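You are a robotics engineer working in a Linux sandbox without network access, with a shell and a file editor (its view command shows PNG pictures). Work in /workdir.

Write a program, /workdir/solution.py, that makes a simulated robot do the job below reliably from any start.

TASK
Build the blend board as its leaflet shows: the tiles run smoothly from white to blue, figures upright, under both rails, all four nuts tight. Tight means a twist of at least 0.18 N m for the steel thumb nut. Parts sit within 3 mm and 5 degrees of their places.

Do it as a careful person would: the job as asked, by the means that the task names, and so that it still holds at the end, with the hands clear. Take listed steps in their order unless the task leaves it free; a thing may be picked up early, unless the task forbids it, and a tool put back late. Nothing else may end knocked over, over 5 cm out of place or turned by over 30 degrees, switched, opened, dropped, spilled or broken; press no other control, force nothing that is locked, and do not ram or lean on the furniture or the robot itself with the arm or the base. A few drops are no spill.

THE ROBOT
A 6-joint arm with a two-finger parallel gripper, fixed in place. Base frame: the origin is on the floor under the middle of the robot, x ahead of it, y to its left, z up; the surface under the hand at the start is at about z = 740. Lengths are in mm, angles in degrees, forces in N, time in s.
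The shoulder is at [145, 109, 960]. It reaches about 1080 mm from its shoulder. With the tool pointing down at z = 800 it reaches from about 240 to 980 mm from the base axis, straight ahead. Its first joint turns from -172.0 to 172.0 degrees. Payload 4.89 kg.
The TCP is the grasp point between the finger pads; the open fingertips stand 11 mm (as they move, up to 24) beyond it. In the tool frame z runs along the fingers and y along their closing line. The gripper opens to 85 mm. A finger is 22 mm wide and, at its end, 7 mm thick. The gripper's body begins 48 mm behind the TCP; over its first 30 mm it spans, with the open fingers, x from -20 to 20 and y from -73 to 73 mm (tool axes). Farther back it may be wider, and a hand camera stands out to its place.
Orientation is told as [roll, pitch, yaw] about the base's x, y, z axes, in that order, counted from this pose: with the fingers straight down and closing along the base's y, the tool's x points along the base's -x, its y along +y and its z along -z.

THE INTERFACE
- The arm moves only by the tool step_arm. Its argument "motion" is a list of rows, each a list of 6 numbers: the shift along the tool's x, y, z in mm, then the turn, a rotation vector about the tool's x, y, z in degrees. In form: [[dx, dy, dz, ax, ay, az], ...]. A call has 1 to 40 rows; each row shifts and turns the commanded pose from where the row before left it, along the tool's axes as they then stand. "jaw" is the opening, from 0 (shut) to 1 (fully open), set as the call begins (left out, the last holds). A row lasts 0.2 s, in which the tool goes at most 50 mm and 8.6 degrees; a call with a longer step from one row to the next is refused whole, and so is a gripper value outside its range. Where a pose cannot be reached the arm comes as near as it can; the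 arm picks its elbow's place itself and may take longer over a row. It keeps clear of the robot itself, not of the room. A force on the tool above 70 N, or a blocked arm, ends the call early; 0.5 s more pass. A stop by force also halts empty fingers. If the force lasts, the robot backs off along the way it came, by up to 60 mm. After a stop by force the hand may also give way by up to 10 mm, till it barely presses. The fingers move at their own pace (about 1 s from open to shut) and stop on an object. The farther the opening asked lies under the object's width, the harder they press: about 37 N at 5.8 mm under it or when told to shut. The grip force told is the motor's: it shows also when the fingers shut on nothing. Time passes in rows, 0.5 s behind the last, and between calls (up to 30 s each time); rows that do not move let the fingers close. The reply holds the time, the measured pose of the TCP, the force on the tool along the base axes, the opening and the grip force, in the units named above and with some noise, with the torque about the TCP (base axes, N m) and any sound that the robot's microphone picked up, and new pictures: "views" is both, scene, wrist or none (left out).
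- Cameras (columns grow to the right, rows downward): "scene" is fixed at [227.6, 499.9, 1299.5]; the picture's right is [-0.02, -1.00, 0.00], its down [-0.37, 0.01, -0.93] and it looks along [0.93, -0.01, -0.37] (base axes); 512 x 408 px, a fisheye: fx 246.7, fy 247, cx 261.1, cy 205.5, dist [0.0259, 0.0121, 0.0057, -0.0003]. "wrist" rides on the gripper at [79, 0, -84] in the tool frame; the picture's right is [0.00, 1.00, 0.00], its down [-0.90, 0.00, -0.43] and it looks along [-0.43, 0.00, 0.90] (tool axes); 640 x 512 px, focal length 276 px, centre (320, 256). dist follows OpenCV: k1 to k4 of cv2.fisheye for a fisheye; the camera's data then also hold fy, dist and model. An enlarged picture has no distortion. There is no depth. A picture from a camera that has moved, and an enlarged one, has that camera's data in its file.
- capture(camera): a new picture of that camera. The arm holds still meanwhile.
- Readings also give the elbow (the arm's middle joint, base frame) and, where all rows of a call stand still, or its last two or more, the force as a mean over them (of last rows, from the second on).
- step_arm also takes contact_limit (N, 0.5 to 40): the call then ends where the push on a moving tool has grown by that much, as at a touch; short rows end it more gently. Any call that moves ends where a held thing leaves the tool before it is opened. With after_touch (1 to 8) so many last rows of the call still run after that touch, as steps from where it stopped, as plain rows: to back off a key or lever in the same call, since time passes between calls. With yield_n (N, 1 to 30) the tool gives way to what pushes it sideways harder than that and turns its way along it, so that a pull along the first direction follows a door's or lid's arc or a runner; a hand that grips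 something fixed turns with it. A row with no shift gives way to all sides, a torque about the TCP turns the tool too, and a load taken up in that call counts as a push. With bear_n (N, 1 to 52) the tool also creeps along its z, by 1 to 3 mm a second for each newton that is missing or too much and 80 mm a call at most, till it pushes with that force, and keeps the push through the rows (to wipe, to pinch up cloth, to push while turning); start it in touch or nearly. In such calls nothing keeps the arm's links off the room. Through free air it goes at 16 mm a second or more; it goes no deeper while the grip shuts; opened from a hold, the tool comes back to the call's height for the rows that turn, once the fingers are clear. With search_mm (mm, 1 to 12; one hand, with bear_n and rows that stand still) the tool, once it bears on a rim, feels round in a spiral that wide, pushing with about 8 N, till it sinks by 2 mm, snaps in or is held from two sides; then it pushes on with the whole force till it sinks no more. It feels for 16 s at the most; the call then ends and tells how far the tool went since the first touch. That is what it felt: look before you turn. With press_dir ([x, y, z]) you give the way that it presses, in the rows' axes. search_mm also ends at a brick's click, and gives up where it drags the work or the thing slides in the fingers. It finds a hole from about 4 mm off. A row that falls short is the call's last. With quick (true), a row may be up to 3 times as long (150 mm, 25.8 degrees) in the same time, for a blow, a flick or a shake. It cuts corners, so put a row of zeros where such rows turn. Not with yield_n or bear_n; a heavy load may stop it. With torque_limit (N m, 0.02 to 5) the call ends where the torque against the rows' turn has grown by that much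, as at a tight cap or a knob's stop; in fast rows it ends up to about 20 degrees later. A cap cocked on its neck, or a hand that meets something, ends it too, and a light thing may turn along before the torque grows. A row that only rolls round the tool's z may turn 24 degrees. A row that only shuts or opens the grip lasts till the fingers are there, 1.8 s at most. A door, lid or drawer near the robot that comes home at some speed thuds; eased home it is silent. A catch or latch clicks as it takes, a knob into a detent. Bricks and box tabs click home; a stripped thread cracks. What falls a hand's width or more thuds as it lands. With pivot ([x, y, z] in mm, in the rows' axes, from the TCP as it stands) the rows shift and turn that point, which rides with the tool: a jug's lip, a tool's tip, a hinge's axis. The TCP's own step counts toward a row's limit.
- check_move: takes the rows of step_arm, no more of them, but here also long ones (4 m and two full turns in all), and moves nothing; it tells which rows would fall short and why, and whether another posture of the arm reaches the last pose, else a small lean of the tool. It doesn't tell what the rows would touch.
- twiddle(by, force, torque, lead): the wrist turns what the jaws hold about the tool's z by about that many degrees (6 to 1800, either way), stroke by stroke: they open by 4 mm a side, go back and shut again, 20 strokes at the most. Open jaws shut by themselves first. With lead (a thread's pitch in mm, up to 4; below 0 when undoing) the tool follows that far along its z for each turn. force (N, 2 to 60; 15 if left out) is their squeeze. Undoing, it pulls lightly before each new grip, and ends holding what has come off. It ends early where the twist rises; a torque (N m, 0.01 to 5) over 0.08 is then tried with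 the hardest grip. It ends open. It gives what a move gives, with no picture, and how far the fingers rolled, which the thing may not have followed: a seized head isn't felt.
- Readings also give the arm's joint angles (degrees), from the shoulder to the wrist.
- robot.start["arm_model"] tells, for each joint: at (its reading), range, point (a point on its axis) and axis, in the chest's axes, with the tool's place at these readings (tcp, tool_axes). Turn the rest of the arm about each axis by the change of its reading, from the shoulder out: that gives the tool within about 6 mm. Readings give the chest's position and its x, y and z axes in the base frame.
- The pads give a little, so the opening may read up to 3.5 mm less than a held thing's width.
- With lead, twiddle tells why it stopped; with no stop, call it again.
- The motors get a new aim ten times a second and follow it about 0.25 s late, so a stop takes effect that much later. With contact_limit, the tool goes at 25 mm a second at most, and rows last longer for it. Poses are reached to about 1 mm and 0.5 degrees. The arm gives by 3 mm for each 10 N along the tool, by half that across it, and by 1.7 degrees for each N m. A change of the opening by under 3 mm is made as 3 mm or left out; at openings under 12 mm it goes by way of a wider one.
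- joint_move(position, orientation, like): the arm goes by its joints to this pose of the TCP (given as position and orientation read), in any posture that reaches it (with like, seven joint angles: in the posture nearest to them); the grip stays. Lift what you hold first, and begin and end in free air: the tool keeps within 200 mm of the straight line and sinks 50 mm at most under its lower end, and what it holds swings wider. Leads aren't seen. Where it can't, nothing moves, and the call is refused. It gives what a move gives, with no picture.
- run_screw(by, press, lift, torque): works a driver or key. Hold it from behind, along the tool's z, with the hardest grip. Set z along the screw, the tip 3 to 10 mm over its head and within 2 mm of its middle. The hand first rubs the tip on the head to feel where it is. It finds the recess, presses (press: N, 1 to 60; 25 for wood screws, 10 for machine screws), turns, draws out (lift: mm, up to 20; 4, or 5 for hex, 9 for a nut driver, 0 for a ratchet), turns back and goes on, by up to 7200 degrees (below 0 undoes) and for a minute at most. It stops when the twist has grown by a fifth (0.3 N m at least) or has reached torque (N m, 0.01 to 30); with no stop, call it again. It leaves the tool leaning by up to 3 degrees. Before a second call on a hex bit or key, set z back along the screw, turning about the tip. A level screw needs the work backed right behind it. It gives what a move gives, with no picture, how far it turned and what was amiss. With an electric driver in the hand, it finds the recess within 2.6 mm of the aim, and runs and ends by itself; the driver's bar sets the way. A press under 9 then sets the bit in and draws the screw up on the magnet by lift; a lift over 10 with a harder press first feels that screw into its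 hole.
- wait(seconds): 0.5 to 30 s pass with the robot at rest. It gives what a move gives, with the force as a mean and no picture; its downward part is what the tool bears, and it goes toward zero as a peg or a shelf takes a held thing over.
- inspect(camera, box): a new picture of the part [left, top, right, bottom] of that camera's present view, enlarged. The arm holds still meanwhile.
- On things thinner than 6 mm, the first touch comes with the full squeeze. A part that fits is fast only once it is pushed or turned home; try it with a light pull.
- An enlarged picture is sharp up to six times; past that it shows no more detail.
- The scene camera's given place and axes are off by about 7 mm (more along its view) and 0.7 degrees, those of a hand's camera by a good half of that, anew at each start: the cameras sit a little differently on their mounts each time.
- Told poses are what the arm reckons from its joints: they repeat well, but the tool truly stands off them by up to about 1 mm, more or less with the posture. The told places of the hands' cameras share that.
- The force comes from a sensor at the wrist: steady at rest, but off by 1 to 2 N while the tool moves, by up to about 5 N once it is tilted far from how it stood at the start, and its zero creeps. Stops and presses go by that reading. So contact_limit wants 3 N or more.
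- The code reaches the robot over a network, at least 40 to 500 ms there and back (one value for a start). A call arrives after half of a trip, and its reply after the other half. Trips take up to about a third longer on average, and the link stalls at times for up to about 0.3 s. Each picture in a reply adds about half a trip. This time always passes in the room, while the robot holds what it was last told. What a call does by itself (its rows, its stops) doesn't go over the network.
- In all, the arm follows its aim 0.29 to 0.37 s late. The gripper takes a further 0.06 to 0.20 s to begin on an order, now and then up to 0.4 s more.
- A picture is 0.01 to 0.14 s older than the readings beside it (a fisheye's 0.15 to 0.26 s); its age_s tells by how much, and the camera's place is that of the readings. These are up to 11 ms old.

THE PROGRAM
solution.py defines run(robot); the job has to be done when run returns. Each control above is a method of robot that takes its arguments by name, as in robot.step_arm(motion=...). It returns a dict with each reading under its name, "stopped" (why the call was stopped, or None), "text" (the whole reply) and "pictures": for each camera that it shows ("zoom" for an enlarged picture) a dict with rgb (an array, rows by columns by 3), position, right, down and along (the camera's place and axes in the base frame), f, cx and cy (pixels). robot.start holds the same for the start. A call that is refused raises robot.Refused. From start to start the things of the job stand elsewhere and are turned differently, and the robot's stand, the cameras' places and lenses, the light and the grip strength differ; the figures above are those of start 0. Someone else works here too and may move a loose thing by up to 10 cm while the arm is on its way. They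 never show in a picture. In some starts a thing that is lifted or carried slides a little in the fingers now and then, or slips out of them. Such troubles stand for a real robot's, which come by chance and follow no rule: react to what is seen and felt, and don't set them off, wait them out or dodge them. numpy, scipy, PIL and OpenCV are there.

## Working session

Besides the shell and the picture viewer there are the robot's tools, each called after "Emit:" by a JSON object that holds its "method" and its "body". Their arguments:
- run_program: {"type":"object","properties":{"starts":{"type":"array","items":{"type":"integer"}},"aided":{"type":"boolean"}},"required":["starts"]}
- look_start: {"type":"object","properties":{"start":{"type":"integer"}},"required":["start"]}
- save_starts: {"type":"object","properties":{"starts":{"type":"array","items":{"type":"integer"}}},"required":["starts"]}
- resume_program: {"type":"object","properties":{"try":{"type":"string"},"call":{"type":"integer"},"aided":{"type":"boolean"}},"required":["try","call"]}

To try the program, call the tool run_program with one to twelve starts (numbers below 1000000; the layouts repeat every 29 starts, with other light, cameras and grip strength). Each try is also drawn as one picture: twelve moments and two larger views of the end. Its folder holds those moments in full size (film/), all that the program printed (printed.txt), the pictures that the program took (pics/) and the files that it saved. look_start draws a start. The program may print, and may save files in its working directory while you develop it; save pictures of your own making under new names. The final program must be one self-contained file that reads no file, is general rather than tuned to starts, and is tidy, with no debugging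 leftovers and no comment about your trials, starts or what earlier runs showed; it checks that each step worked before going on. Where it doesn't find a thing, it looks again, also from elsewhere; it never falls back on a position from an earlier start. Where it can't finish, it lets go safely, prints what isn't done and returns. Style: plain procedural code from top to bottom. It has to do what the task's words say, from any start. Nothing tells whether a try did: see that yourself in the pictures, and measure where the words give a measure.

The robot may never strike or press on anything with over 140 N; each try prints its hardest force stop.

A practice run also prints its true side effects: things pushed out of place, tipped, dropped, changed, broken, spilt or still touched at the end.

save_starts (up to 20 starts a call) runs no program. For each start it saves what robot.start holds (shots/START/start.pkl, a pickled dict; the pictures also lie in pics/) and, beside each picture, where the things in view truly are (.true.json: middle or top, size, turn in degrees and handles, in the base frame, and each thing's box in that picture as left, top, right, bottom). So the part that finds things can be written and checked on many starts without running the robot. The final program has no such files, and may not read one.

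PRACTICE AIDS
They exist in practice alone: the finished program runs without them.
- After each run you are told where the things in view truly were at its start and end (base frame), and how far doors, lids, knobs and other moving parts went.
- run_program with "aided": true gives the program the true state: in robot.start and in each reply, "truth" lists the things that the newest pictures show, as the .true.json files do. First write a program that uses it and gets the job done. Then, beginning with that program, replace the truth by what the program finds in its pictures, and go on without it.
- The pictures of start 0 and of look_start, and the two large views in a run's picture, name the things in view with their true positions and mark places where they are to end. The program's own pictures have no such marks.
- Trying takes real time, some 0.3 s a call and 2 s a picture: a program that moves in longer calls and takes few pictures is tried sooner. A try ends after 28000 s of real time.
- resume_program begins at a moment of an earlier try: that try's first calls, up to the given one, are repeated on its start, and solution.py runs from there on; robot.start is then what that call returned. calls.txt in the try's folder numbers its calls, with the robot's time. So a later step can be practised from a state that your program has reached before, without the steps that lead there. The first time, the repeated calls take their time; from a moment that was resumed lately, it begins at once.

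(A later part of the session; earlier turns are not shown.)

View /tmp/a.png

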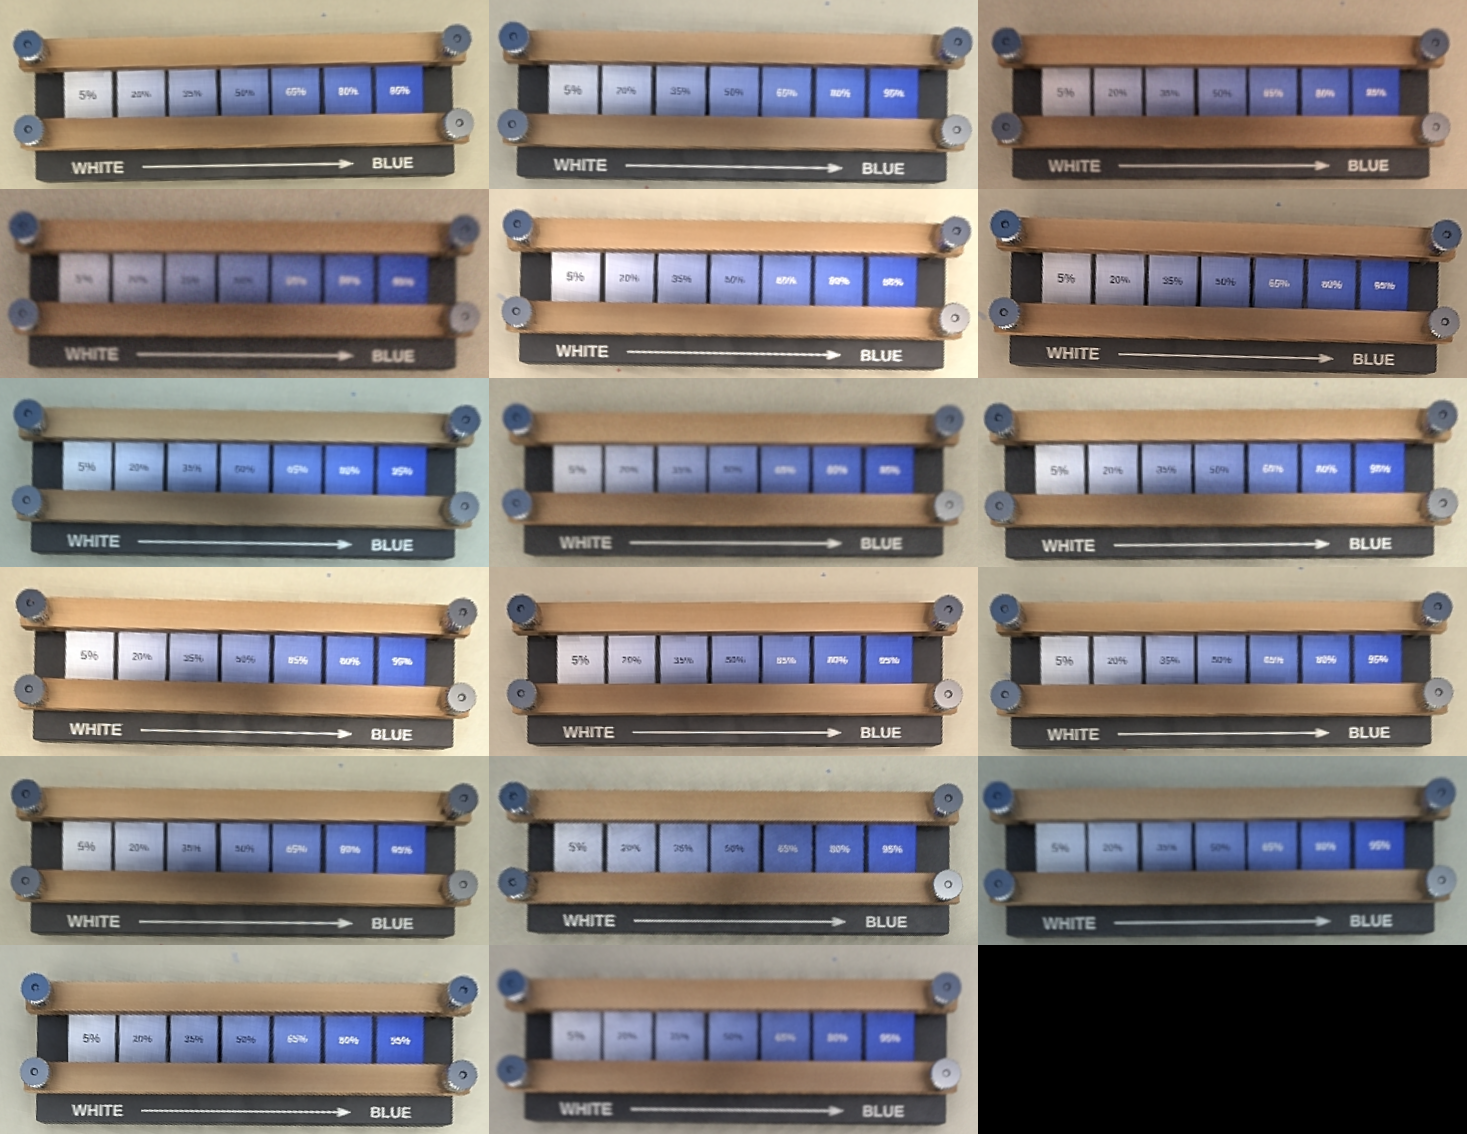

